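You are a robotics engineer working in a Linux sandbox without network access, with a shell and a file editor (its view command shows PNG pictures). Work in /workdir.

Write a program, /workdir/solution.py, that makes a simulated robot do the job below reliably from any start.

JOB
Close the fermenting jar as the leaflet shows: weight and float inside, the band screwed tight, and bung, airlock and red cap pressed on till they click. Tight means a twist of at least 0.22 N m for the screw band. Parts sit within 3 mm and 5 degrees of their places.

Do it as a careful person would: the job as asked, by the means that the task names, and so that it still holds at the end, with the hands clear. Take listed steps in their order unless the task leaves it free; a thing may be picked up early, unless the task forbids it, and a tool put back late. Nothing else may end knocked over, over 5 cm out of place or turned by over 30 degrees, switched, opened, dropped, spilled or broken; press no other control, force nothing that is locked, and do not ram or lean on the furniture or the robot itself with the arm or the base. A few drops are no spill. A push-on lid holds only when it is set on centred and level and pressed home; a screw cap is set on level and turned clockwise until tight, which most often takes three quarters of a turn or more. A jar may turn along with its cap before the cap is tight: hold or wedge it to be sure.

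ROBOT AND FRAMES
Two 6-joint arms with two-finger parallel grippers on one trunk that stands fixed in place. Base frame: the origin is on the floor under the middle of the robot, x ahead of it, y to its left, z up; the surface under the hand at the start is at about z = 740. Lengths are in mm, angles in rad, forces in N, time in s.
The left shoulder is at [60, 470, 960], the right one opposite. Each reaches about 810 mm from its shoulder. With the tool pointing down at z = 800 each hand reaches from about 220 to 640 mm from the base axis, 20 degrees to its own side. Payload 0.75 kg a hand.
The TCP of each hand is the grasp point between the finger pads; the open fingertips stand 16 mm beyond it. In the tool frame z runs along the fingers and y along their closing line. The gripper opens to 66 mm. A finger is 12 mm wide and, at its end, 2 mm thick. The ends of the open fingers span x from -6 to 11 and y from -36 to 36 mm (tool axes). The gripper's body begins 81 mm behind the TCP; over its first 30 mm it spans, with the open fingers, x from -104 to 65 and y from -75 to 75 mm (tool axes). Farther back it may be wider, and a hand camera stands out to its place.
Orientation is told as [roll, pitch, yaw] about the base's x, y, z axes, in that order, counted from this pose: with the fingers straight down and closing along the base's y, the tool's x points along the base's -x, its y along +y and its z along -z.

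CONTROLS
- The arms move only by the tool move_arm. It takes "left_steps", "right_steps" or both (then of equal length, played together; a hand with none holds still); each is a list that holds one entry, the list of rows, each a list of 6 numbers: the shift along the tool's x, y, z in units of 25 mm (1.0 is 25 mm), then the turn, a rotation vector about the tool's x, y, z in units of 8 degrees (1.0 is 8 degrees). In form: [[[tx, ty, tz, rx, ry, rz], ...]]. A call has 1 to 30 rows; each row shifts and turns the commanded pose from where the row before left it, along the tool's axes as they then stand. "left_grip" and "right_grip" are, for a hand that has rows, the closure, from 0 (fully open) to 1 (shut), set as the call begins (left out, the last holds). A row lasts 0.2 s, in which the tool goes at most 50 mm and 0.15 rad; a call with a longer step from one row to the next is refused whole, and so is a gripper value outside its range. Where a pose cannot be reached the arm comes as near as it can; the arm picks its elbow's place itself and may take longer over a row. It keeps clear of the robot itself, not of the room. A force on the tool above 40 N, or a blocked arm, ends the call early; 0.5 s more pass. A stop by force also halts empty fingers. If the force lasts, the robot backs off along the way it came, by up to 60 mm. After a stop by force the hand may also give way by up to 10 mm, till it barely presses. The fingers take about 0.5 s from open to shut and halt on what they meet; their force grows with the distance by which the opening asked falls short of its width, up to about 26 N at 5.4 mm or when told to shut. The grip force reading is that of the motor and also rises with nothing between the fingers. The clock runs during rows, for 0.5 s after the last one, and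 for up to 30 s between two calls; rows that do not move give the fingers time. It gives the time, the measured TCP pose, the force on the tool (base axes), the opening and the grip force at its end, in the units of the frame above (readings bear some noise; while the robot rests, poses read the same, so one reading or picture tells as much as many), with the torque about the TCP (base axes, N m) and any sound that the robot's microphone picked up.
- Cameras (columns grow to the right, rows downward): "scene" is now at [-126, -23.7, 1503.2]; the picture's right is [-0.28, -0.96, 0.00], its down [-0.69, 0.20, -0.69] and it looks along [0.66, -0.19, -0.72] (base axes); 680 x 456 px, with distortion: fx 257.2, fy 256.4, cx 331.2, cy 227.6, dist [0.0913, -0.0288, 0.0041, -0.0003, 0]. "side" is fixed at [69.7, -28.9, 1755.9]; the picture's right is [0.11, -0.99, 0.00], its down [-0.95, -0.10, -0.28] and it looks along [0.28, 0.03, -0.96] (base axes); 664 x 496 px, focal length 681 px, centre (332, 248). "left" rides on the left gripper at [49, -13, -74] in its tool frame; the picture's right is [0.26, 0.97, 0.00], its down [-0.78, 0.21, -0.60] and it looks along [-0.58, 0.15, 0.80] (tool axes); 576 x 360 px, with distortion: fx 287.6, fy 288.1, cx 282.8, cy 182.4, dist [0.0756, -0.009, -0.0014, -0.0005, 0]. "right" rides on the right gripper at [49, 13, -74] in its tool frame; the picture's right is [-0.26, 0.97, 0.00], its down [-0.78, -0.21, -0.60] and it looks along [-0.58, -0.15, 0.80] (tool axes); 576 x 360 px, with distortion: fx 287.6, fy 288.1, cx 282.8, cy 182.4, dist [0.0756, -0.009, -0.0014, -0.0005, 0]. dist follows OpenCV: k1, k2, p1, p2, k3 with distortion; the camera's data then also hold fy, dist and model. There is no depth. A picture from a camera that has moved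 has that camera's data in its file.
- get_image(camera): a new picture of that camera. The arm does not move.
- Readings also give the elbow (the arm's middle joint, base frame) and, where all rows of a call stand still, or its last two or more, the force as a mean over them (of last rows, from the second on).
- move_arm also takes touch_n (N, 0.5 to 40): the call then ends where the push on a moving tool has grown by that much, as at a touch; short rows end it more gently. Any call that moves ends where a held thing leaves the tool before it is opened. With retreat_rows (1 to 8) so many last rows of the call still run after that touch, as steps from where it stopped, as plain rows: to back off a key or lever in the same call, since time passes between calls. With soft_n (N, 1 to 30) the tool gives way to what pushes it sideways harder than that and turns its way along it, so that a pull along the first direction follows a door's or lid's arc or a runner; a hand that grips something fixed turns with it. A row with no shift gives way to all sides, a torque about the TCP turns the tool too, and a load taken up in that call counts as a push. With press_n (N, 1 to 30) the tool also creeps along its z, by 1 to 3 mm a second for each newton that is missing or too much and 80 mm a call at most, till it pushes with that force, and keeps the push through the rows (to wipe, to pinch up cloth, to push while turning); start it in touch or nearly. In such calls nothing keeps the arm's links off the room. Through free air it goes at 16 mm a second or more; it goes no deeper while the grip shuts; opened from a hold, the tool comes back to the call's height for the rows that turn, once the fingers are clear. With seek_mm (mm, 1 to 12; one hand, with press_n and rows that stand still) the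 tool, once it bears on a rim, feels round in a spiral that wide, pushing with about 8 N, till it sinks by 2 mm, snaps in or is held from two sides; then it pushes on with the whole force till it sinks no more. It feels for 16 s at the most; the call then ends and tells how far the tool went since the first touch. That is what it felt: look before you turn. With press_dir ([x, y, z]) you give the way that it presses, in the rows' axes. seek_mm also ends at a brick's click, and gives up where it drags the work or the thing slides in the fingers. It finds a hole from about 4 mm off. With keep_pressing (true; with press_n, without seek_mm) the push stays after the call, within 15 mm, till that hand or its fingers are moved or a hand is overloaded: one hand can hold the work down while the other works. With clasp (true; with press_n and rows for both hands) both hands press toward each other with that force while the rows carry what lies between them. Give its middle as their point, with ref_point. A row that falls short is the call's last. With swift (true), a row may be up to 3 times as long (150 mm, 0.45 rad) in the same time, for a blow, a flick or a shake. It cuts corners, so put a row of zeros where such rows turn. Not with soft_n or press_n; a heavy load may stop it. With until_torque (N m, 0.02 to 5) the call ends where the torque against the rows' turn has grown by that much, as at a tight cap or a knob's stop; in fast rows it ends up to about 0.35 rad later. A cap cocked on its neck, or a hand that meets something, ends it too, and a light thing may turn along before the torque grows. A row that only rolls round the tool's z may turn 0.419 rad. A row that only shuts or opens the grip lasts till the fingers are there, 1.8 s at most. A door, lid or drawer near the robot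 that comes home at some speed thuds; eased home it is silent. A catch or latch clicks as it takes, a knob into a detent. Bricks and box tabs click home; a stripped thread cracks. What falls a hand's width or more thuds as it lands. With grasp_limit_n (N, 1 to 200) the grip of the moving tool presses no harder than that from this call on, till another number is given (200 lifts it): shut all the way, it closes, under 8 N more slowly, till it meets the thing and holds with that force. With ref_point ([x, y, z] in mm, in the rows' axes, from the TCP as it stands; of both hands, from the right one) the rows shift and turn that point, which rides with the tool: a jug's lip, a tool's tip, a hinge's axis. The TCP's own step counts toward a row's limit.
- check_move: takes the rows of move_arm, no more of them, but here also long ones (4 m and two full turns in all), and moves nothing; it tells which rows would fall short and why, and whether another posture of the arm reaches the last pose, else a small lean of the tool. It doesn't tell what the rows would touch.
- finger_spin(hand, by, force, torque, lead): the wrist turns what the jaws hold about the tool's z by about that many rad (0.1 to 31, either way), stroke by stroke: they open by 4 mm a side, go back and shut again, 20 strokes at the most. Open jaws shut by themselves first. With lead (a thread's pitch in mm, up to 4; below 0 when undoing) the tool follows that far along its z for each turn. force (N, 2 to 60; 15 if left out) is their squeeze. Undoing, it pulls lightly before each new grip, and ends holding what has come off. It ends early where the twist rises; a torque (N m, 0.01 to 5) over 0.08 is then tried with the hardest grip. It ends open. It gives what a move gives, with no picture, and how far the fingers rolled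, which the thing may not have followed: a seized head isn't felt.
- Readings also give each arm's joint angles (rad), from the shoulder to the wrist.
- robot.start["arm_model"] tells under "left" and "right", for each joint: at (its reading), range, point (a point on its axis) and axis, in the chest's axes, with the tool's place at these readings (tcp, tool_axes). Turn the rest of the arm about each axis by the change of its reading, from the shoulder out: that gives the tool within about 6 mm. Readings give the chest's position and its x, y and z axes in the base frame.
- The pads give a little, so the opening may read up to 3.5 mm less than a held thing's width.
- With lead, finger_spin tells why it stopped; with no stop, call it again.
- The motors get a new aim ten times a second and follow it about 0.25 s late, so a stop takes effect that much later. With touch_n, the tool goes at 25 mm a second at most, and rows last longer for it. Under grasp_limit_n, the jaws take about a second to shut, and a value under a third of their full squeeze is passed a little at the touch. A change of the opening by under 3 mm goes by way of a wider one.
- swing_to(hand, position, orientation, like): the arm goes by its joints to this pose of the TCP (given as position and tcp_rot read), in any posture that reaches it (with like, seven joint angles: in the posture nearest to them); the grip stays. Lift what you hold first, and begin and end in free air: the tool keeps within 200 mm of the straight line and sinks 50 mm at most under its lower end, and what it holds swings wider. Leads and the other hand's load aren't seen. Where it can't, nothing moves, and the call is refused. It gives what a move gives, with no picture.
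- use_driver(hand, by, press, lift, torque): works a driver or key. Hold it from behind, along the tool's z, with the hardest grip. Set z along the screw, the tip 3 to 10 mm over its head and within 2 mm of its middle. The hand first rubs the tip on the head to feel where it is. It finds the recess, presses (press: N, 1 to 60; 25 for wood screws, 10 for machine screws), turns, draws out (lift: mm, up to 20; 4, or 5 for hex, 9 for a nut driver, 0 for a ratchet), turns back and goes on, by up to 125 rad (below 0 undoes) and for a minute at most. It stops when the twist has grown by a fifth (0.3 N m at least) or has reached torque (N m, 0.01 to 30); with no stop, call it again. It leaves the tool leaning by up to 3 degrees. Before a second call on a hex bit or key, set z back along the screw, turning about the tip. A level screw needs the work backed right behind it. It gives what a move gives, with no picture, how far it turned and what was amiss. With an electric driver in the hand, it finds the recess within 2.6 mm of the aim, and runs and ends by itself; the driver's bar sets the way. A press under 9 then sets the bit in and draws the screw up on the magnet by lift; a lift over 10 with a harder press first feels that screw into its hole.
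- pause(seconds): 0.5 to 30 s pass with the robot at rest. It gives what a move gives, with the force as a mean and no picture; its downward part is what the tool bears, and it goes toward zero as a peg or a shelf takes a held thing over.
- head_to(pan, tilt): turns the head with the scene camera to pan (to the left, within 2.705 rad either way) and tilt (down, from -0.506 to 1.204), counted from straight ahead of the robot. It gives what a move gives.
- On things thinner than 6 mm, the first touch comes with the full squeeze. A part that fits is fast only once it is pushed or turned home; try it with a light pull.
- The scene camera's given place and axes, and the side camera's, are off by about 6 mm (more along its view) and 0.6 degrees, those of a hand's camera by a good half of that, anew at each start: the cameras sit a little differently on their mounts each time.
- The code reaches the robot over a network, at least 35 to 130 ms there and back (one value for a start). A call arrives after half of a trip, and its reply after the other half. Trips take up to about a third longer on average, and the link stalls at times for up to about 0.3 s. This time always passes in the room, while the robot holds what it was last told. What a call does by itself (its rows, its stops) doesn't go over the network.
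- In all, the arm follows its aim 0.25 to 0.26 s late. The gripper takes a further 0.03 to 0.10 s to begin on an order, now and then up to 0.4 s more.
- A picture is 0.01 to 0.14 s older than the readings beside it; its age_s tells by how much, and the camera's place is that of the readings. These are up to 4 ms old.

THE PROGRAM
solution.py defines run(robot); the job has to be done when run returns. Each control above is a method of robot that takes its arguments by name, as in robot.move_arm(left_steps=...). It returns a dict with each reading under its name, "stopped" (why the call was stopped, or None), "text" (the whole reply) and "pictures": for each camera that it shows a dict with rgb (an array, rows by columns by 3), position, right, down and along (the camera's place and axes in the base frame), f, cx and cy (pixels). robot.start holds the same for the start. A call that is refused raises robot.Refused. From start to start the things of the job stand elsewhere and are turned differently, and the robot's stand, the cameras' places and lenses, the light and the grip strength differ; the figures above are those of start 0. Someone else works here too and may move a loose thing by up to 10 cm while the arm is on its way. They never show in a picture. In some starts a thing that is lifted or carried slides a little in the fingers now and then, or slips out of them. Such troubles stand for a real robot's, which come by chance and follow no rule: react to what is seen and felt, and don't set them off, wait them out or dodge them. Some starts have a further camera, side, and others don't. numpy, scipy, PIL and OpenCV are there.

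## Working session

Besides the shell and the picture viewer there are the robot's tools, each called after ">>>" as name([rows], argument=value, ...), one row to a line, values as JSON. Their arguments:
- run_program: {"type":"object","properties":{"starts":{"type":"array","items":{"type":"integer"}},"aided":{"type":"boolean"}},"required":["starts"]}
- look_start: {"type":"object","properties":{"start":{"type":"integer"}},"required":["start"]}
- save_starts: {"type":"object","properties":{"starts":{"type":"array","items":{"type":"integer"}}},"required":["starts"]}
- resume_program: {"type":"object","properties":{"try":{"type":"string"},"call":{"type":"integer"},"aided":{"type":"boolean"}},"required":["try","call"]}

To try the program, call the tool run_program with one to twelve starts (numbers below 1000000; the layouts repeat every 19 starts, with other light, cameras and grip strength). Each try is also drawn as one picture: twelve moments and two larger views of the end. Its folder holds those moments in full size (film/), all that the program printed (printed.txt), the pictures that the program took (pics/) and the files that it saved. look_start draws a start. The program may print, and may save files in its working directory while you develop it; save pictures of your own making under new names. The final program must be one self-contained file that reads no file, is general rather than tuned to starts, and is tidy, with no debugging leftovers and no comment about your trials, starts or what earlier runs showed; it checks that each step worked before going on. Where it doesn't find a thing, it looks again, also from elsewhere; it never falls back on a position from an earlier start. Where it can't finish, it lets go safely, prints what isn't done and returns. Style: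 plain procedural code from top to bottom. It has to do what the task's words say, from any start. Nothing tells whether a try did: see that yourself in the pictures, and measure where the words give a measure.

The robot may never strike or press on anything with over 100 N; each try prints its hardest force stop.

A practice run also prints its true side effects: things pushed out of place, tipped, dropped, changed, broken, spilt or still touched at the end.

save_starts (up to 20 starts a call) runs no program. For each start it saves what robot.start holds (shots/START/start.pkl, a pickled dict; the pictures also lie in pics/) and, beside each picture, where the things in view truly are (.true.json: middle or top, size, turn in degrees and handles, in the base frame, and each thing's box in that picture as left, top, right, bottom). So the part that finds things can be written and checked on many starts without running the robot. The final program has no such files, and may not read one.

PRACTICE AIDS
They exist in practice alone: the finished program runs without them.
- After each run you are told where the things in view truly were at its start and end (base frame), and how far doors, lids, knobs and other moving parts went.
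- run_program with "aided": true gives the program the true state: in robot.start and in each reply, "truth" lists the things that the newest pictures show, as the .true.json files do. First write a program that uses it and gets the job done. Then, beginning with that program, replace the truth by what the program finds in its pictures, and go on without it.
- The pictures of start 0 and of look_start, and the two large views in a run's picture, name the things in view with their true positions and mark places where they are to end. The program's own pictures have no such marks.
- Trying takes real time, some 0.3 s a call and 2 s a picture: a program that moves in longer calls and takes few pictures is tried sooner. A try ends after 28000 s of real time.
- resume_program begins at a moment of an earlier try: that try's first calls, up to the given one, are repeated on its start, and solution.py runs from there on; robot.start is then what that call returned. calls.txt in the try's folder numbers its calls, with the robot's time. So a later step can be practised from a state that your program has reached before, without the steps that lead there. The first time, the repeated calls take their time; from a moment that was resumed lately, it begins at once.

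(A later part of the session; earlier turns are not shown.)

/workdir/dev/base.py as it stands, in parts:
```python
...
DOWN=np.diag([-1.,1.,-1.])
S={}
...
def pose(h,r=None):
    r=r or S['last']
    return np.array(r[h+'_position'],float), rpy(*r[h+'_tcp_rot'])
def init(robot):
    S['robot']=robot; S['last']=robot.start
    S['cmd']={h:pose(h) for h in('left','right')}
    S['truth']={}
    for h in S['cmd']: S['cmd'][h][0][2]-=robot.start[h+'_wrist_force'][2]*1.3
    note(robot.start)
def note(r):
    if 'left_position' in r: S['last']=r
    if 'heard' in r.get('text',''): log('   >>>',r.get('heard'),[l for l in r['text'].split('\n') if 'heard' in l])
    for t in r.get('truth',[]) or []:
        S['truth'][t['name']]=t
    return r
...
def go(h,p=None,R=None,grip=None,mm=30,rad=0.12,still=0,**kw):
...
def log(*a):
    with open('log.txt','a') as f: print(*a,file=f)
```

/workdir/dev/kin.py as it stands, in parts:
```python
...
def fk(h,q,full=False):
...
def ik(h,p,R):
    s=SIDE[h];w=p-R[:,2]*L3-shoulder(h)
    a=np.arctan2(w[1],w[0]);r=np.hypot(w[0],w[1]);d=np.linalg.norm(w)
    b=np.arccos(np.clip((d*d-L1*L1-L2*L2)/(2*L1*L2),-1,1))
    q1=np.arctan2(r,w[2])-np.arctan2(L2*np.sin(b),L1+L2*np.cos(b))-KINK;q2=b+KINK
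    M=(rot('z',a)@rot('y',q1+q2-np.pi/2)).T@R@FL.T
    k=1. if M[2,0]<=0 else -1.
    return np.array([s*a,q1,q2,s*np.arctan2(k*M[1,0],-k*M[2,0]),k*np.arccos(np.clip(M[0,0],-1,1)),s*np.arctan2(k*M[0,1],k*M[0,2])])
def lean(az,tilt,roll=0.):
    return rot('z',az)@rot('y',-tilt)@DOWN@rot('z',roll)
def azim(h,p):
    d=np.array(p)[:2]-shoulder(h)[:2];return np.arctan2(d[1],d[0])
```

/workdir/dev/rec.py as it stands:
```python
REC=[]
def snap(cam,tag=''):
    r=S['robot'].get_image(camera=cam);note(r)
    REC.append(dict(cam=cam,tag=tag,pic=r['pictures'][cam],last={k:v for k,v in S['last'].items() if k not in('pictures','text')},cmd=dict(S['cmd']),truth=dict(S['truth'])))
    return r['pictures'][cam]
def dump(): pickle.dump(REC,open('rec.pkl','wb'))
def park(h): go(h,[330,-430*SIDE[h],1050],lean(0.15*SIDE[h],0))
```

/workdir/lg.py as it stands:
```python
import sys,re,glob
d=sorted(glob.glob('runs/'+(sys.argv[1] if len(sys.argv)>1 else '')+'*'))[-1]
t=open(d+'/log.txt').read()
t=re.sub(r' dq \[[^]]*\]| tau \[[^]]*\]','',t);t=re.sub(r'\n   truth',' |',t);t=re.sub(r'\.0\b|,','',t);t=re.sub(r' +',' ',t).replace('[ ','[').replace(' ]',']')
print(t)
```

```bash
cd /workdir; python3 lg.py 031_start0| cut -c1-220; for s in 4 9; do python3 lg.py 031_start$s | grep -v '^sh' | tail -25| cut -c1-220; done
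```

```text
['stopped' 'text' 'clock' 'left_position' 'left_tcp_rot' 'left_wrist_force' 'left_wrist_torque' 'left_grip_width' 'left_finger_force' 'left_joint angles' 'left_elbow' 'right_position' 'right_tcp_rot' 'right_wrist_force' 
arr 7.7 q [3.3 -6.8 11.9 -9. -4.1 5.] u [3.4 1.7 12.7 1.5 6.8 6.1] aim [6.6 -5.1 24.6 -7.6 2.7 11.1] p [-1.8 -1.6 -0.2]
wait 10.3 q [3.3 -4.2 7.8 -10. -2.4 5.] u [-3.4 2.4 13.2 0.5 6.9 5.] aim [-0. -1.9 21. -9.5 4.5 10.] p [-1.4 -1. -0.3]
wait 14.9 q [3.2 -2.9 4.8 -10. -0.9 5.] u [-2.7 1. 10. 0.4 5.4 5.1] aim [0.5 -1.9 14.8 -9.7 4.5 10.1] p [-1.1 -0.6 -0.1]
wait 23.4 q [3. -1.2 2.4 -10.1 -1.1 5.] u [-2.6 0.1 6.5 0.2 3.7 2.] aim [0.4 -1.1 8.9 -9.8 2.6 7.] p [-0.7 -0.1 -0.1]
wait 40 q [3.7 0.9 0.8 -11.9 0.2 7.] u [-1.2 -0.8 3. 0.1 2. 1.5] aim [2.5 0.2 3.8 -11.8 2.2 8.5] p [-0.8 0.1 -0.9]
wait 70.5 q [3. 3.4 -0.2 -12.1 0.8 7.] u [-0.5 -0.8 0.9 0.1 0.6 1.] aim [2.5 2.6 0.7 -11.9 1.4 8.] p [-0.4 0. -2.]
sh .5 0 71.9 q [3. 3.4 -0.2 -12.1 0.8 7.] u [1.9 -0.8 0.4 0.1 0.3 -3.9] aim [4.9 2.6 0.2 -12. 1.1 3.1] p [-0.4 0. -2.]
sh .5 0 73.4 q [3. 3.5 -0.2 -12.1 0.8 7.] u [3.9 -1. -0.4 0.4 0.2 -2.3] aim [6.9 2.5 -0.6 -11.7 1. 4.7] p [-0.4 0. -2.1]
sh .5 0 74.8 q [2.8 3.2 0.5 -12.1 -0. 7.] u [2.3 -2. -1.6 0.6 -0.4 2.8] aim [5.1 1.2 -1.1 -11.5 -0.4 9.8] p [-0.3 -0.1 -2.1]
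sh .5 0 76.1 q [2.8 3.4 0.5 -12.1 -0.1 7.] u [1. -1.6 -1. 0.1 -0. -2.1] aim [3.8 1.8 -0.5 -12. -0.1 4.9] p [-0.3 -0.1 -2.2]
sh .5 0 77.5 q [2.8 3.6 0.5 -12.1 -0.1 7.] u [2.4 -1.5 -1.6 0. -0.3 -2.5] aim [5.2 2. -1.1 -12.1 -0.4 4.5] p [-0.3 -0.1 -2.3]
sh .5 0 78.9 q [2.7 3.5 1. -12.1 -1.7 7.] u [4. -2.9 -3.7 0.3 -1. -2.4] aim [6.8 0.6 -2.7 -11.9 -2.7 4.6] p [-0.2 0. -2.3]
sh .5 0 80.2 q [3.2 3.7 1.2 -9. 3.9 3.] u [7.2 2. 9.8 -0.2 4.9 -7.8] aim [10.3 5.7 11.1 -9.2 8.8 -4.8] p [-1.2 -0.6 -3.1]
sh .5 0 81.6 q [3.1 4. 0.3 -9.1 4.5 3.] u [3.4 2.1 9.7 -0.9 4.9 -8.8] aim [6.5 6.2 10. -9.9 9.3 -5.8] p [-1.1 -0.5 -3.]
sh -.5 0 83 q [3.2 4.4 -0.8 -9. 5.6 3.] u [0.3 2. 8.9 -0.6 4.5 -4.5] aim [3.5 6.3 8.1 -9.6 10.1 -1.5] p [-1.1 -0.4 -2.9]
sh -.5 0 84.3 q [2.7 4.9 -1.7 -7.1 6.2 3.] u [3.2 1.7 8.3 -0.1 4.2 -4.3] aim [5.9 6.5 6.5 -7.3 10.4 -1.3] p [-1. -0.3 -2.9]
sh -.5 0 85.7 q [2.7 4.7 -1.7 -7.1 6.3 2.] u [6. 1.6 5.9 -0.1 2.7 -5.1] aim [8.7 6.3 4.1 -7.2 8.9 -3.1] p [-1. -0.3 -2.8]
sh -.5 0 87.1 q [2.6 5. -2.1 -6.8 6. 2.] u [5.5 1.5 5.1 0.1 2.2 -3.3] aim [8. 6.5 3. -6.6 8.1 -1.3] p [-0.9 -0.2 -2.8]
sh -.5 0 88.5 q [2.4 5.1 -2.2 -6.8 5.8 2.] u [6.4 1.2 4.8 0.1 2.2 -5.9] aim [8.8 6.3 2.6 -6.7 8.1 -3.9] p [-0.8 -0.2 -2.8]
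sh -.5 0 89.8 q [2.4 5.1 -2.8 -6.8 9.5 2.] u [3. 3.3 10.7 -0.1 5. -2.8] aim [5.4 8.4 7.9 -6.9 14.4 -0.8] p [-1. -0.6 -3.]
sh -.5 0 91.2 q [2.2 5.4 -3.9 -6.8 10. 2.] u [3.7 4. 11.8 -0.3 5.7 -4.6] aim [5.9 9.4 7.9 -7.2 15.7 -2.6] p [-0.8 -0.5 -2.8]
sh -.5 0 92.6 q [2.2 5.6 -4.7 -6.8 9.9 2.] u [3.4 3.3 10.6 -0.2 5.2 -3.] aim [5.6 9. 5.9 -7. 15.1 -1.] p [-0.7 -0.3 -2.6]
sh .5 0.16 94.1 q [2.1 5.8 -4.5 -9.8 1. 12.] u [-3.1 -3.6 -5.1 0.7 -1.8 9.6] aim [-1. 2.3 -9.6 -9.2 -0.9 21.6] p [0.3 0.8 -1.8]
sh .5 0.16 95.7 q [1.9 5.6 -4. -6.9 4.3 7.] u [0.9 -0. 0.8 1.5 -0.1 8.9] aim [2.8 5.6 -3.3 -5.4 4.2 15.9] p [-0.2 0.3 -2.2]
sh .5 0.16 97.3 q [1.7 5.8 -4.3 -2.9 3.1 9.] u [-2.9 -2.4 -3. 0.9 -0.6 8.9] aim [-1.2 3.4 -7.3 -2. 2.5 17.9] p [-0.4 0.7 -2.1]
sh .5 0.16 98.8 q [0.5 5.9 -4. 0. 4.3 -2.] u [0.8 -0.2 0.5 1.1 0.9 6.6] aim [1.3 5.7 -3.6 1.1 5.2 4.6] p [-0.2 0.3 -2.4]
sh .5 0.16 100.4 q [0.5 5.8 -4.5 -7. 3. 10.] u [1.3 -3.6 -5.3 -0.5 -1.8 -2.9] aim [1.8 2.2 -9.7 -7.4 1.3 7.1] p [0.7 0.2 -2.]
sh .5 0.16 102 q [0.7 6.5 -4.3 0.1 2.9 -5.] u [0.6 -0.9 -0.8 -1.2 -0.6 -8.4] aim [1.3 5.7 -5.1 -1.1 2.4 -13.4] p [-0.2 0.6 -2.5]
sh .5 0.16 103.6 q [0.8 6.3 -2.4 -4.9 2.9 5.] u [-4.1 -1.3 -0.5 0.5 -0.5 6.8] aim [-3.3 5. -2.9 -4.4 2.4 11.8] p [0.1 -0.1 -3.1]
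sh .5 0.16 105.1 q [0.7 6.4 -2.4 -1.9 5.9 2.] u [1.9 0.8 5.7 1.4 2.7 7.3] aim [2.6 7.2 3.3 -0.6 8.6 9.3] p [-0.4 -0.4 -3.5]
sh -.5 0.16 106.7 q [0.4 7.4 -2.7 2. 2.4 -5.] u [3. -2.6 -4.6 -0.5 -1.5 -4.6] aim [3.4 4.8 -7.3 1.6 0.9 -9.6] p [-0.4 0.3 -3.6]
sh -.5 0.16 108.3 q [0.6 6.4 -1.6 -4.9 1.4 5.] u [2.1 -2.7 -4. -0.2 -1.4 -4.4] aim [2.8 3.7 -5.6 -5.2 0. 0.6] p [0.2 -0.1 -3.3]
sh -.5 0.16 109.9 q [0.4 6.1 -0.8 -2. -1.3 -2.] u [4.2 -2.4 -3.7 -0.5 -1.3 -6.4] aim [4.6 3.7 -4.5 -2.5 -2.6 -8.4] p [0.1 0.2 -3.2]
sh -.5 0.16 111.4 q [0.3 6.5 -1.4 -3. 4.5 2.] u [-1.7 2. 6.8 -1.2 4.2 -6.5] aim [-1.4 8.5 5.4 -4.3 8.7 -4.5] p [-0.1 -0.6 -3.8]
sh -.5 0.16 113 q [0.5 6.3 -1.7 -2. 4.4 -2.] u [1.4 2.8 7. -0.8 3.2 -6.3] aim [1.9 9.1 5.4 -2.8 7.6 -8.3] p [-0.3 -0.4 -3.6]
sh -.5 0.16 114.6 q [0.5 6.5 -2.3 -2. 5.9 -3.] u [3.1 3.2 7.9 -0.7 3.8 -6.8] aim [3.6 9.7 5.6 -2.7 9.8 -9.8] p [-0.3 -0.5 -3.6]
sh -.5 0.16 116.1 q [0.2 6.4 -2.4 -2. 2.9 -3.] u [5.2 0.2 -0.4 -0.6 -0.2 -8.8] aim [5.4 6.7 -2.8 -2.6 2.7 -11.8] p [0.1 -0.1 -3.2]
sh -.5 0.16 117.7 q [0.4 6.9 -3.7 -7. 6.2 10.] u [-1.8 1.7 4.3 1.1 2.4 9.6] aim [-1.4 8.6 0.6 -5.9 8.6 19.6] p [0.4 -0.5 -3.3]
j0 0.03 119.1 q [31.7 7.4 -4.6 -4.9 5.5 -0.] u [-2.2 -2.1 -4.3 0.6 -1.5 4.5] aim [29.6 5.3 -8.8 -4.4 4. 4.5] p [-16.4 8.1 -3.2]
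j0 -0.06 120.6 q [-29.3 6.1 -2.2 -6.9 4.1 3.] u [-3.4 -1.4 -1.5 0.4 -0.1 5.7] aim [-32.7 4.6 -3.6 -6.5 4. 8.7] p [16. -8.8 -3.2]
j0 0.03 122 q [2.2 6.9 -2.8 -2.8 3.5 3.] u [2.7 -1.3 -2.6 -0.7 -1.2 -6.7] aim [4.9 5.6 -5.4 -3.5 2.3 -3.7] p [-0.9 0.4 -3.4]
j1 0.03 123.4 q [1.9 25.8 -2.1 -1.9 -1. 2.] u [1.9 -7.6 -5.4 0.6 -1. 2.1] aim [3.8 18.2 -7.5 -1.2 -2. 4.1] p [-0.9 0.2 -14.4]
j1 -0.06 124.9 q [2. -4.4 -1.5 -4.9 1.5 2.] u [0.7 6.4 -4.9 1. -5.1 6.1] aim [2.6 2.1 -6.3 -3.9 -3.6 8.1] p [-0.4 0.5 3.]
j1 0.03 126.3 q [1.4 -4.4 -0.6 -0. -1.3 -3.] u [8.8 -5.8 -4.4 0. -0.6 -7.4] aim [10.2 -10.2 -4.9 0. -1.9 -10.4] p [-0.5 0.8 3.]
j2 0.03 127.7 q [1.3 -2.9 20.6 -2. 1. -3.] u [-3.9 -8. -6.8 0.3 -2.7 6.4] aim [-2.6 -10.9 13.8 -1.7 -1.7 3.4] p [-3. -4.7 -6.5]
j2 -0.06 129.1 q [1.2 -1.3 -21.7 2. 3.9 -5.] u [1.8 1.5 10.9 -0.5 6.8 -6.2] aim [3.1 0.2 -10.8 1.4 10.7 -11.2] p [1.4 4.9 9.]
j2 0.03 130.4 q [1.1 -0.5 -11.7 2. 3.7 -5.] u [2.6 -6. -5.7 -0. -2. -2.] aim [3.7 -6.4 -17.4 1.9 1.7 -7.] p [0.3 2.6 4.5]
j3 0.03 131.8 q [1.1 -0.3 -7.9 26. 2.5 -3.] u [4.1 -6.1 -4.2 -0.4 -1.2 -8.8] aim [5.2 -6.5 -12.1 25.5 1.3 -11.8] p [-2.6 3.2 3.1]
j3 -0.06 133.2 q [1. 0.2 -7.7 -26.1 2.5 -5.] u [-0.7 -4. -0.8 0.6 0. 5.1] aim [0.2 -3.8 -8.5 -25.5 2.5 0.1] p [3. 0.3 2.7]
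j3 0.03 134.5 q [0.7 0.5 -7.3 -10.1 3.7 -0.] u [2.4 -1.4 5.3 -1.2 3.3 -11.2] aim [3.1 -0.9 -2. -11.3 7. -11.2] p [1.3 0.8 2.2]
j4 0.03 135.9 q [0.7 0.2 -6.5 3.1 30.3 -5.] u [5.2 -4.9 -2.8 -0.4 -0.6 -7.4] aim [5.9 -4.7 -9.4 2.7 29.6 -12.4] p [-2.2 -2.6 -0.9]
j4 -0.06 137.3 q [0.5 0.5 -6.6 0. -18.9 -5.] u [-0.1 -3.1 0.8 0.6 1.8 3.3] aim [0.4 -2.6 -5.7 0.6 -17.1 -1.7] p [1.9 4.4 4.5]
j4 0.03 138.6 q [0.6 0.7 -5.9 0. 3.5 -5.] u [-0.1 -2.6 1.3 1. 0.8 5.7] aim [0.5 -1.9 -4.6 1. 4.3 0.7] p [0.1 1. 1.5]
j5 0.03 140 q [0.7 1.2 -6.3 -4.9 5.1 28.] u [1.7 -2.1 2.2 -0.9 1.2 -7.3] aim [2.4 -0.9 -4.1 -5.9 6.3 20.7] p [0.5 0.6 1.2]
j5 -0.06 141.4 q [0.8 1.3 -6.4 -4.9 2. -28.] u [3.5 -5.1 -3.9 -0.3 -1.1 -4.9] aim [4.2 -3.8 -10.3 -5.2 0.9 -32.9] p [0.7 1.1 1.5]
j5 0.03 142.8 q [0.6 1.6 -6.1 -9. 3.1 3.] u [2.3 -2.3 1.1 -1. 0.8 -8.1] aim [2.9 -0.7 -5. -10. 4. -5.1] p [1.1 0.6 1.1]

arr 8.3 q [-0.1 -3.9 0.2 -9.1 11.1 -0.] u [-3.9 4.1 13.7 0.8 6.8 9.] aim [-4. 0.2 13.9 -8.2 17.9 9.] p [0.2 -2.1 1.]
wait 10.9 q [-0.3 -1. -6.2 -10.1 12.5 2.] u [-3.2 2.4 13.4 0.9 7.1 6.8] aim [-3.6 1.4 7.1 -9.2 19.5 8.8] p [1.1 -1. 1.7]
wait 15.5 q [0.1 0.5 -9.5 -12.1 14.6 2.] u [-3.5 1. 10.2 0.5 5.6 5.6] aim [-3.4 1.5 0.7 -11.6 20.1 7.6] p [1.3 -0.6 1.8]
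wait 24.1 q [0.2 2.5 -11.2 -12. 14.5 2.] u [-2.9 -0.6 5.9 -0.2 3.4 2.4] aim [-2.7 2. -5.3 -12.2 18. 4.4] p [1.4 -0.2 1.3]
wait 40.7 q [0.2 4.8 -12.9 -12. 15.5 2.] u [-1. -1.1 2.8 0.5 1.9 2.7] aim [-0.8 3.7 -10.1 -11.5 17.4 4.7] p [1.5 0. 0.5]
wait 71.3 q [0.6 6.8 -12.4 -12. 15.8 2.] u [-0.2 -0.8 1. 0.2 0.9 0.] aim [0.4 6.1 -11.4 -11.8 16.6 2.] p [1.2 -0.1 -0.9]
j0 0.03 120.9 q [30. 9.1 -5.3 -13.9 9.6 5.] u [3.7 -1.1 -3.3 -0.3 -1.2 -4.1] aim [33.7 8. -8.6 -14.2 8.4 0.9] p [-14.7 6.7 -4.4]
j0 -0.06 122.5 q [-32.1 10.6 -7.6 -10.1 10.5 2.] u [0.7 -1. -0.9 -0.9 0.1 -5.4] aim [-31.4 9.7 -8.5 -11. 10.6 -3.4] p [17.9 -9.6 -4.5]
j0 0.03 123.9 q [-0.6 9.9 -6.1 -9.2 9.3 7.] u [-1.6 0.7 2.8 0.5 1.8 2.7] aim [-2.2 10.6 -3.2 -8.7 11.2 9.7] p [1.2 -0.9 -4.5]
j1 0.03 125.3 q [-0.7 34.7 -6.9 -16.2 11.2 10.] u [2.2 -0.3 9.7 -0.7 5.3 -5.9] aim [1.5 34.4 2.7 -16.9 16.5 4.1] p [1.5 -2.3 -19.1]
j1 -0.06 126.9 q [-0.4 -2.8 -6.1 -14.2 9.5 7.] u [2.2 5. -8.9 1.1 -6.5 4.9] aim [1.8 2.3 -15. -13. 3. 11.9] p [1.8 -0.8 3.]
j1 0.03 128.3 q [-0.7 -3.6 1.3 -17.2 -1.5 10.] u [-1.3 -6.8 -7.4 -0.7 -2.1 -3.1] aim [-2. -10.4 -6.1 -17.9 -3.6 6.9] p [2.2 -1.1 1.8]
j2 0.03 129.7 q [-0.5 -3. 25.1 -16.2 2.2 9.] u [-0.9 -6.6 -6.3 0.3 -2.8 3.1] aim [-1.4 -9.6 18.8 -15.8 -0.6 12.1] p [-1.2 -7.2 -8.3]
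j2 -0.06 131.1 q [-0.2 -2. -23. -17.1 6. 10.] u [-5.6 2.4 12.2 0.1 6.4 5.1] aim [-5.8 0.4 -10.8 -17. 12.4 15.1] p [4.2 3.5 9.7]
j2 0.03 132.5 q [-0.6 -1.4 -3.1 -17.2 3.2 10.] u [-2.7 -4.4 -1. -0.1 -0.2 1.1] aim [-3.3 -5.8 -4.1 -17.3 2.9 11.1] p [2.3 -0.8 1.7]
j3 0.03 133.9 q [-0.7 -1.7 -2.1 6.8 2.9 10.] u [0.9 -5.6 -5.6 -1.8 -1.4 -12.7] aim [0.2 -7.3 -7.7 5. 1.5 -2.7] p [-0.3 0.3 1.5]
j3 -0.06 135.3 q [-0.4 0.4 -2.8 -45.2 5.4 7.] u [-5. -0.9 6.5 0.7 3.5 8.4] aim [-5.4 -0.6 3.7 -44.5 9. 15.4] p [5. -2.7 0.4]
j3 0.03 136.7 q [-0.4 0.4 -2.8 -19.2 5.4 5.] u [3.6 -2.5 3.2 -1. 2.5 -11.8] aim [3.2 -2.1 0.4 -20.2 7.9 -6.8] p [2.2 -1.3 0.3]
j4 0.03 138.2 q [-0.4 0.6 -2.7 -14.2 31.7 3.] u [1.4 -2.9 1.1 -0. 0.8 0.5] aim [1. -2.3 -1.5 -14.2 32.5 3.5] p [-0.3 -5. -2.8]
j4 -0.06 139.6 q [-0.5 1.1 -3. -14.2 -13.7 5.] u [-4.7 0.2 8.6 0.1 5.2 5.] aim [-5.2 1.4 5.6 -14.1 -8.5 10.] p [3.1 1.8 2.1]
j4 0.03 141 q [-0.4 1.3 -3.5 -16.2 2. 7.] u [-3.2 -1.9 2.7 -0. 1.5 3.3] aim [-3.6 -0.6 -0.8 -16.2 3.5 10.3] p [2.2 -0.5 0.4]
j5 0.03 142.4 q [-0.7 1.5 -3.2 -12.2 4.4 31.] u [-1.7 -1. 6.4 0.1 3.9 2.5] aim [-2.4 0.5 3.2 -12.1 8.3 33.5] p [1.7 -0.8 -0.1]
j5 -0.06 143.8 q [-0.6 2.1 -4.1 -17.2 9.6 -21.] u [0.5 -0.2 6.9 -0.3 3.7 -1.8] aim [-0.1 2. 2.7 -17.5 13.3 -22.8] p [1.9 -1.6 -0.7]
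j5 0.03 145.2 q [-0.6 2.5 -4. -10.2 7.7 -7.] u [6.9 -3.1 1. -0.3 1.5 -9.4] aim [6.3 -0.6 -2.9 -10.5 9.1 -16.4] p [1.3 -1. -0.8]

arr 8.5 q [1.8 1.9 -0.6 -6.9 7.4 2.] u [-7.3 4.3 16.2 -0.2 8.3 3.] aim [-5.5 6.2 15.6 -7.1 15.6 5.] p [-0.7 -0.9 -1.7]
wait 11.2 q [1.8 4.4 -5.8 -8.9 7.1 2.] u [-1.9 2.7 14.6 0.4 7.7 4.1] aim [-0.1 7.1 8.7 -8.5 14.8 6.1] p [0.1 0.2 -1.1]
wait 15.8 q [1.7 5.9 -9. -8.9 8.4 2.] u [-2.9 1.5 10.9 0.1 5.9 2.7] aim [-1.2 7.5 1.9 -8.9 14.3 4.7] p [0.4 0.7 -0.9]
wait 24.4 q [2. 6.9 -11.4 -8.9 9.8 2.] u [-2.5 0.3 7. 0.1 4. 3.] aim [-0.5 7.2 -4.3 -8.8 13.8 5.] p [0.4 1.1 -0.7]
wait 41 q [1.7 9.4 -12.9 -9.9 10.1 3.] u [-1. -0.8 3. -0.5 2. -1.4] aim [0.7 8.5 -9.9 -10.4 12.1 1.6] p [0.8 1.2 -1.6]
wait 71.7 q [1.8 11.3 -12.9 -9.9 10.6 3.] u [-1. -1. 0.8 -0.1 0.6 0.9] aim [0.8 10.3 -12.2 -10. 11.2 3.9] p [0.7 1.1 -2.8]
j0 0.03 122.9 q [29.1 12.1 -9.4 -2.1 12.7 -3.] u [1.5 2.5 2.1 -0.4 0.2 -1.4] aim [30.6 14.6 -7.3 -2.4 12.9 -4.4] p [-15.3 7.5 -4.9]
j0 -0.06 124.6 q [-30.3 11.6 -9. -2.1 13.1 -2.] u [-0.4 3.2 7.7 -0.4 3.3 -2.2] aim [-30.7 14.9 -1.3 -2.5 16.4 -4.2] p [16.1 -8.7 -4.8]
j0 0.03 126 q [5. 11.6 -9.8 -16.1 14.6 10.] u [-2.3 3.5 3.6 0.9 0.9 7.3] aim [2.7 15.1 -6.2 -15.2 15.5 17.3] p [-1. 0.3 -4.6]
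j1 0.03 127.4 q [4.5 29.2 -10. -14.2 14.3 9.] u [0.8 -4.2 1.4 0.3 2.1 0.9] aim [5.2 24.9 -8.6 -13.9 16.5 9.9] p [-1.2 -0.3 -15.]
j1 -0.06 129.1 q [2.5 -2.8 -9. -10.2 10.2 2.] u [1.1 4.4 -10.3 0.3 -7. 3.1] aim [3.6 1.6 -19.3 -9.9 3.2 5.1] p [0.1 0.8 4.1]
j1 0.03 130.5 q [1.6 -3.2 -7.5 -6.9 4. -2.] u [5.3 -8.2 -7.8 -0. -2.2 -5.2] aim [6.9 -11.4 -15.3 -6.9 1.8 -7.2] p [0.5 1.3 4.4]
j2 0.03 132 q [1.4 -0.4 22. -7. 3.1 -2.] u [-1.9 -8.4 -8.5 0.9 -2.5 9.2] aim [-0.5 -8.7 13.5 -6.1 0.7 7.2] p [-2.9 -5.7 -8.8]
j2 -0.06 133.4 q [1.4 1. -21.2 2. 5.9 -7.] u [6.5 3.9 13.6 -0.2 7.3 -7.3] aim [7.9 4.9 -7.6 1.8 13.2 -14.3] p [1.1 4.5 7.2]
j2 0.03 134.8 q [1.9 1.2 -11. -8.9 5.9 5.] u [-0.3 -7.3 -7.6 0.3 -2.7 4.2] aim [1.5 -6.1 -18.7 -8.6 3.2 9.2] p [0.8 1.7 3.]
j3 0.03 136.3 q [1.1 1.3 -5.4 21. 2.6 5.] u [2.3 -6.3 -6.6 -0.9 -2. -8.6] aim [3.4 -4.9 -12. 20. 0.6 -3.6] p [-2.4 2.3 1.1]
j3 -0.06 137.8 q [1.7 1.7 -5.7 -41.9 9.4 7.] u [-3. -3. 1.8 0.7 2.3 5.1] aim [-1.4 -1.3 -3.9 -41.3 11.7 12.1] p [3.6 -1.9 0.3]
j3 0.03 139.2 q [1.8 1.8 -5.8 -13.9 9.2 9.] u [-1.8 -1.2 5.6 -1. 3.1 -4.8] aim [0. 0.6 -0.2 -14.9 12.4 4.2] p [0.5 -0.3 0.2]
j4 0.03 140.8 q [1.7 3. -5.5 -13.9 33.7 9.] u [0. -0.1 7.6 0.2 4.1 0.4] aim [1.8 2.9 2.1 -13.7 37.8 9.4] p [-1.3 -4.1 -3.3]
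j4 -0.06 142.2 q [1.8 4. -6.7 -9.9 -8. 9.] u [3.3 0.9 11.6 -0.6 7.4 -6.7] aim [5.2 4.9 5. -10.5 -0.6 2.3] p [1.4 2.6 1.2]
j4 0.03 143.7 q [1.7 4.1 -6.7 -9.9 4. 9.] u [-2.7 -3.3 -0.5 -0. -0.1 2.] aim [-1. 0.8 -7.2 -9.9 3.8 11.] p [0.6 0.8 -0.2]
j5 0.03 145.1 q [1.8 4.6 -7.5 -6.9 5.8 30.] u [1.6 -2. 0. 1.1 0.3 6.1] aim [3.4 2.6 -7.5 -5.9 6.1 36.1] p [0.2 0.9 -0.4]
j5 -0.06 146.6 q [1.8 4.5 -6.9 -4.9 6.2 -30.] u [3.8 -0.4 5.2 -0.1 2.6 -2.2] aim [5.5 4.1 -1.8 -5. 8.8 -32.2] p [-0.1 0.8 -0.6]
j5 0.03 148.1 q [2. 5. -7.5 -4.9 10.7 -3.] u [0.6 2.2 11.1 -0.6 5.6 -4.2] aim [2.6 7.2 3.6 -5.5 16.3 -7.2] p [-0.5 0.3 -1.2]
```

```bash
cd /workdir
cat > dev/e18.py <<'E'
def qof(h):
    q=np.delete(S['last'][h+'_joint angles'],2);p,R,J=fk(h,q,True)[:3]
    return q+np.linalg.pinv(J[:3])@(pose(h)[0]-p)
def swing(h,q):
    p,R=fk(h,q);t=time.time()
    r=note(S['robot'].swing_to(hand=h,position=p.tolist(),orientation=Rot.from_matrix(R@DOWN).as_euler('xyz').tolist(),like=np.insert(q,2,0).tolist()))
    S['cmd'][h]=p,R;S['dt']=time.time()-t;return r
def run(robot):
    init(robot);park('left');h='right';p=[330,60,930];t=.75
    go(h,[330,-200,1000],lean(azim(h,p),t));q0=ik(h,np.array(p),lean(azim(h,p),t));log(q0)
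    def L(tag): log(tag,round(S['last']['clock'],1),round(S['dt'],1),'q',((qof(h)-q0)*1e3).round(1),'p',(pose(h)[0]-p).round(1))
    r=swing(h,q0);L('arr');log([l for l in r['text'].split('\n') if not l.startswith(('left','right','chest','head','clock'))])
    log(robot.check_move(right_steps=[[[0,0,40,0,0,0]]])['text'])
    for s in(2,30,30): note(robot.pause(seconds=s));L('wait')
    go(h);L('zero row')
    for j in(1,2,4):
        for d in(.005,.01,.02,.03,0,-.03,0): swing(h,q0+np.eye(6)[j]*d);L(f'j{j} {d}')
    swing(h,q0+[0,.04,0,0,0,0]);L('sh40');go(h);L('zero');note(robot.pause(seconds=20));L('wait')
E
cat dev/base.py dev/kin.py dev/rec.py dev/e18.py > solution.py
```

```text
(no output)
```

>>> run_program(starts=[4], aided=true)

```text
start 4: the program ran to its end; ended at 112 s after 32 calls; force stops 0; side effects: none; picture: runs/032_start4/film.png
truly, at the start (base frame, mm): fermenting jar middle [337.0, 65.0, 807.0], turned 28.0 degrees; pickling weight middle [311.0, -224.0, 771.0], turned -82.0 degrees; airlock lid middle [390.0, -212.0, 767.0], turned -82.0 degrees; airlock float middle [314.0, -284.0, 779.0], turned -82.0 degrees; screw band middle [397.0, -297.0, 767.0], turned -82.0 degrees; rubber bung middle [482.0, -122.0, 752.0], turned -21.0 degrees; airlock middle [403.0, -34.0, 778.0], turned -53.0 degrees; airlock cap middle [335.0, -395.0, 764.0], turned -82.0 degrees; airlock parts board middle [362.0, -302.0, 749.0], turned -82.0 degrees; fermenting jar leaflet middle [704.0, 10.0, 873.0], turned -91.0 degrees
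truly, at the end (base frame, mm): fermenting jar middle [337.0, 65.0, 807.0], turned 28.0 degrees; pickling weight middle [311.0, -224.0, 771.0], turned -82.0 degrees; airlock lid middle [390.0, -212.0, 767.0], turned -82.0 degrees; airlock float middle [314.0, -284.0, 779.0], turned -82.0 degrees; screw band middle [397.0, -297.0, 767.0], turned -82.0 degrees; rubber bung middle [482.0, -122.0, 752.0], turned -21.0 degrees; airlock middle [403.0, -34.0, 778.0], turned -53.0 degrees; airlock cap middle [335.0, -395.0, 764.0], turned -82.0 degrees; shipping label middle [495.0, 620.0, 815.0], turned -90.0 degrees; fermenting jar leaflet middle [704.0, 10.0, 873.0], turned -91.0 degrees; airlock parts board middle [362.0, -302.0, 749.0], turned -82.0 degrees; label feeder middle [521.0, 620.0, 777.0], turned -90.0 degrees
```

```bash
cd /workdir; python3 lg.py | cut -c1-420
```

```text
[1.1 0.46 1.55 -0. 0.39 0.]
arr 7.5 1.8 q [1.6 5.1 16.5 2. 8. 2.] p [-3.7 -4.8 -10.8]
[]
right hand would fall short: row 1 (row 1: joint 2 at its end (1 is at the shoulder); short by 803 mm and 0 rad; no clear posture reaches the last pose from here)
wait 10.2 1.8 q [1.5 6.7 13.6 -3. 7.8 5.] p [-2.9 -4.3 -10.5]
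wait 40.8 1.8 q [0.8 11.7 7.7 -3.1 4.9 5.] p [-1.7 -2.8 -10.7]
wait 71.4 1.8 q [0.4 13.3 7.6 -5. 5.4 7.] p [-1.4 -3.1 -11.7]
zero row 72.2 1.8 q [0.4 13.3 7.6 -5. 5.4 7.] p [-1.4 -3.1 -11.7]
j1 0.005 73 0.5 q [0.3 13.4 7.5 -5. 3.3 7.] p [-1.2 -2.8 -11.4]
j1 0.01 73.8 0.6 q [0.5 13.4 7.6 -5. -0.2 7.] p [-1.1 -2.3 -11.]
j1 0.02 74.7 0.6 q [0.6 26.3 6.9 -3. -0.7 3.] p [-1.4 -2.5 -18.3]
j1 0.03 75.5 0.6 q [0.4 37.5 6.4 -5. 6.7 7.] p [-1.9 -4. -25.7]
j1 0 76.3 0.6 q [0.3 37.6 7.1 -2. 5.1 3.] p [-2. -3.9 -25.8]
j1 -0.03 77.2 0.6 q [0.5 5.7 6. 2. 6.6 2.] p [-1.7 -2.3 -6.7]
j1 0 78 1.2 q [0.7 6.4 5.7 -2. 6.3 2.] p [-1.5 -2.3 -7.]
j2 0.005 78.8 0.5 q [0.7 6. 8.1 -9. 0.2 5.] p [-0.9 -2.3 -6.9]
j2 0.01 79.6 0.6 q [0.8 6.1 13.9 -1.9 -0.5 2.] p [-2.1 -3.4 -9.2]
j2 0.02 80.4 0.6 q [0.5 6.3 20. 2. -0.5 -0.] p [-3. -4.9 -11.8]
j2 0.03 81.2 0.5 q [0.2 6.2 30.8 2. 0.9 -0.] p [-4.3 -7.9 -16.2]
j2 0 82.1 0.6 q [1. 7.9 16.6 -2.9 6.9 2.] p [-3. -5.1 -12.3]
j2 -0.03 82.9 0.6 q [0.6 9.1 -18.7 0. 6.6 2.] p [1.4 3.6 1.3]
j2 0 83.8 1.2 q [0.5 8.2 2.7 0. 1. -0.] p [-0.8 -0.9 -6.1]
j4 0.005 84.6 0.6 q [0.3 8.2 3.2 2. 3.2 -2.] p [-1. -1.3 -6.6]
j4 0.01 85.4 0.6 q [0.4 8.4 6.1 7. 4.6 -5.] p [-1.9 -2. -8.1]
j4 0.02 86.2 0.5 q [0.5 8.3 5.8 7. 20.4 -7.] p [-3. -4. -10.]
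j4 0.03 87 0.5 q [0.3 8.1 6.7 16. 23.9 -17.] p [-3.9 -4.4 -10.7]
j4 0 87.8 0.6 q [-0.2 8.9 6.2 -2.1 6.7 5.] p [-1.1 -2.8 -8.7]
j4 -0.03 88.7 0.5 q [-0. 8.6 6.9 -3. -17.9 7.] p [0.4 0.3 -5.5]
j4 0 89.5 1.5 q [0.1 9.3 6.5 -3. -4.2 7.] p [-0.5 -1.4 -7.6]
sh40 90.4 0.7 q [0.3 44. 6.2 -9. 2.7 12.] p [-1.4 -3.9 -28.9]
zero 91.2 0.7 q [0.2 44.3 6.4 -9. 2.7 12.] p [-1.4 -4. -29.2]
wait 111.8 0.7 q [0.3 49.3 5.7 -9. 4.5 12.] p [-1.6 -4.3 -32.1]
```

```bash
cd /workdir
df -h . | tail -1; du -sh runs; ls runs/027_start0/pics | head -4; python3 - <<'E'
import pickle,numpy as np
P=[]
for s in range(20):
    st=pickle.load(open(f'shots/{s}/start.pkl','rb'));P.append(st['left_position']+st['right_position']+st['left_tcp_rot']+st['right_tcp_rot']+list(st['pictures']['scene']['position'])+[st['pictures'][c]['f'] for c in('scene','left','right')]+list(st['pictures']['left']['rgb'].shape[:2]))
np.set_printoptions(precision=2,suppress=True,linewidth=200)
print(np.min(P,0));print(np.max(P,0));print([k for k in st if not k.startswith(('left','right'))],list(st['pictures']),[k for k in st['pictures']['left']])
E
cat dev/e2.py | head -30
```

```text
/dev/vda        252G  2.7G   79G   4% /
1.1G	runs
592_right.json
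592_right.png
601_scene.json
601_scene.png
[ 264.7    44.6   997.    261.7  -294.1   997.3     0.01    0.01   -0.01   -0.02    0.01    0.   -150.6   -23.7  1477.    252.4   287.6   287.6   360.    576.  ]
[ 371.6   264.9  1104.3   405.8   -45.2  1119.6     0.01    0.01   -0.     -0.01    0.01    0.01 -123.5    27.8  1503.2   344.4   287.6   287.6   360.    576.  ]
['stopped', 'text', 'clock', 'chest position', 'chest axes', 'head pan, tilt', 'pictures', 'arm_model'] ['scene', 'right', 'left', 'side'] ['position', 'right', 'down', 'along', 'f', 'cx', 'cy', 'fy', 'dist', 'model', 'age_s', 'rgb']
def run(robot):
    init(robot)
    park('left');park('right')
    snap('scene')
    rng=np.random.default_rng(1)
    pts=np.array([[290,-25,771],[370,-25,767],[285,-85,790],[365,-110,767],[290,-198,764],[250,15,758],[410,15,758],[250,-235,758],[410,-235,758]])
    for h in ('right','left'):
        p0,R0=pose(h,robot.start);c=robot.start['pictures'][h]
        cp=R0.T@(c['position']-p0);cR=R0.T@np.array([c['right'],c['down'],c['along']]).T
        L=[]
        while len(L)<26:
            p=np.array([rng.uniform(200,480),rng.uniform(-400,250),rng.uniform(950,1060)])
            R=lean(azim(h,p),rng.choice([0,0,0.3,0.6]),rng.uniform(-1.6,1.6))
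            q=ik(h,p,R)
            if q[2]<0.6 or q[2]>2.4 or q[4]<0.3: continue
            X=(pts-p-R@cp)@(R@cR);u=X[:,:2]/X[:,2:]*288+[283,182]
            ok=(u[:,0]>20)&(u[:,0]<556)&(u[:,1]>20)&((u[:,1]<95)|((u[:,0]>200)&(u[:,0]<380)&(u[:,1]<340)))
            if ok.sum()>=5: L.append((p,R))
        for p,R in L:
            go(h,p,R,still=2);show(h);snap(h,'cal')
        park(h)
    h='left'
    for tgt,d,z,t in (([335,107],90,900,0.9),([335,107],110,850,1.1),([335,107],20,930,0.3),([335,107],0,930,0.),([438,141],70,850,1.0),([438,141],20,870,0.4),([438,141],0,900,0.0)):
        a=azim(h,tgt);p=[tgt[0]-d*np.cos(a),tgt[1]-d*np.sin(a),z]
        go(h,[p[0],p[1],980],lean(a,t));go(h,p);show(h);snap(h,'geo');go(h,[p[0],p[1],980])
    park(h)
    dump()
```

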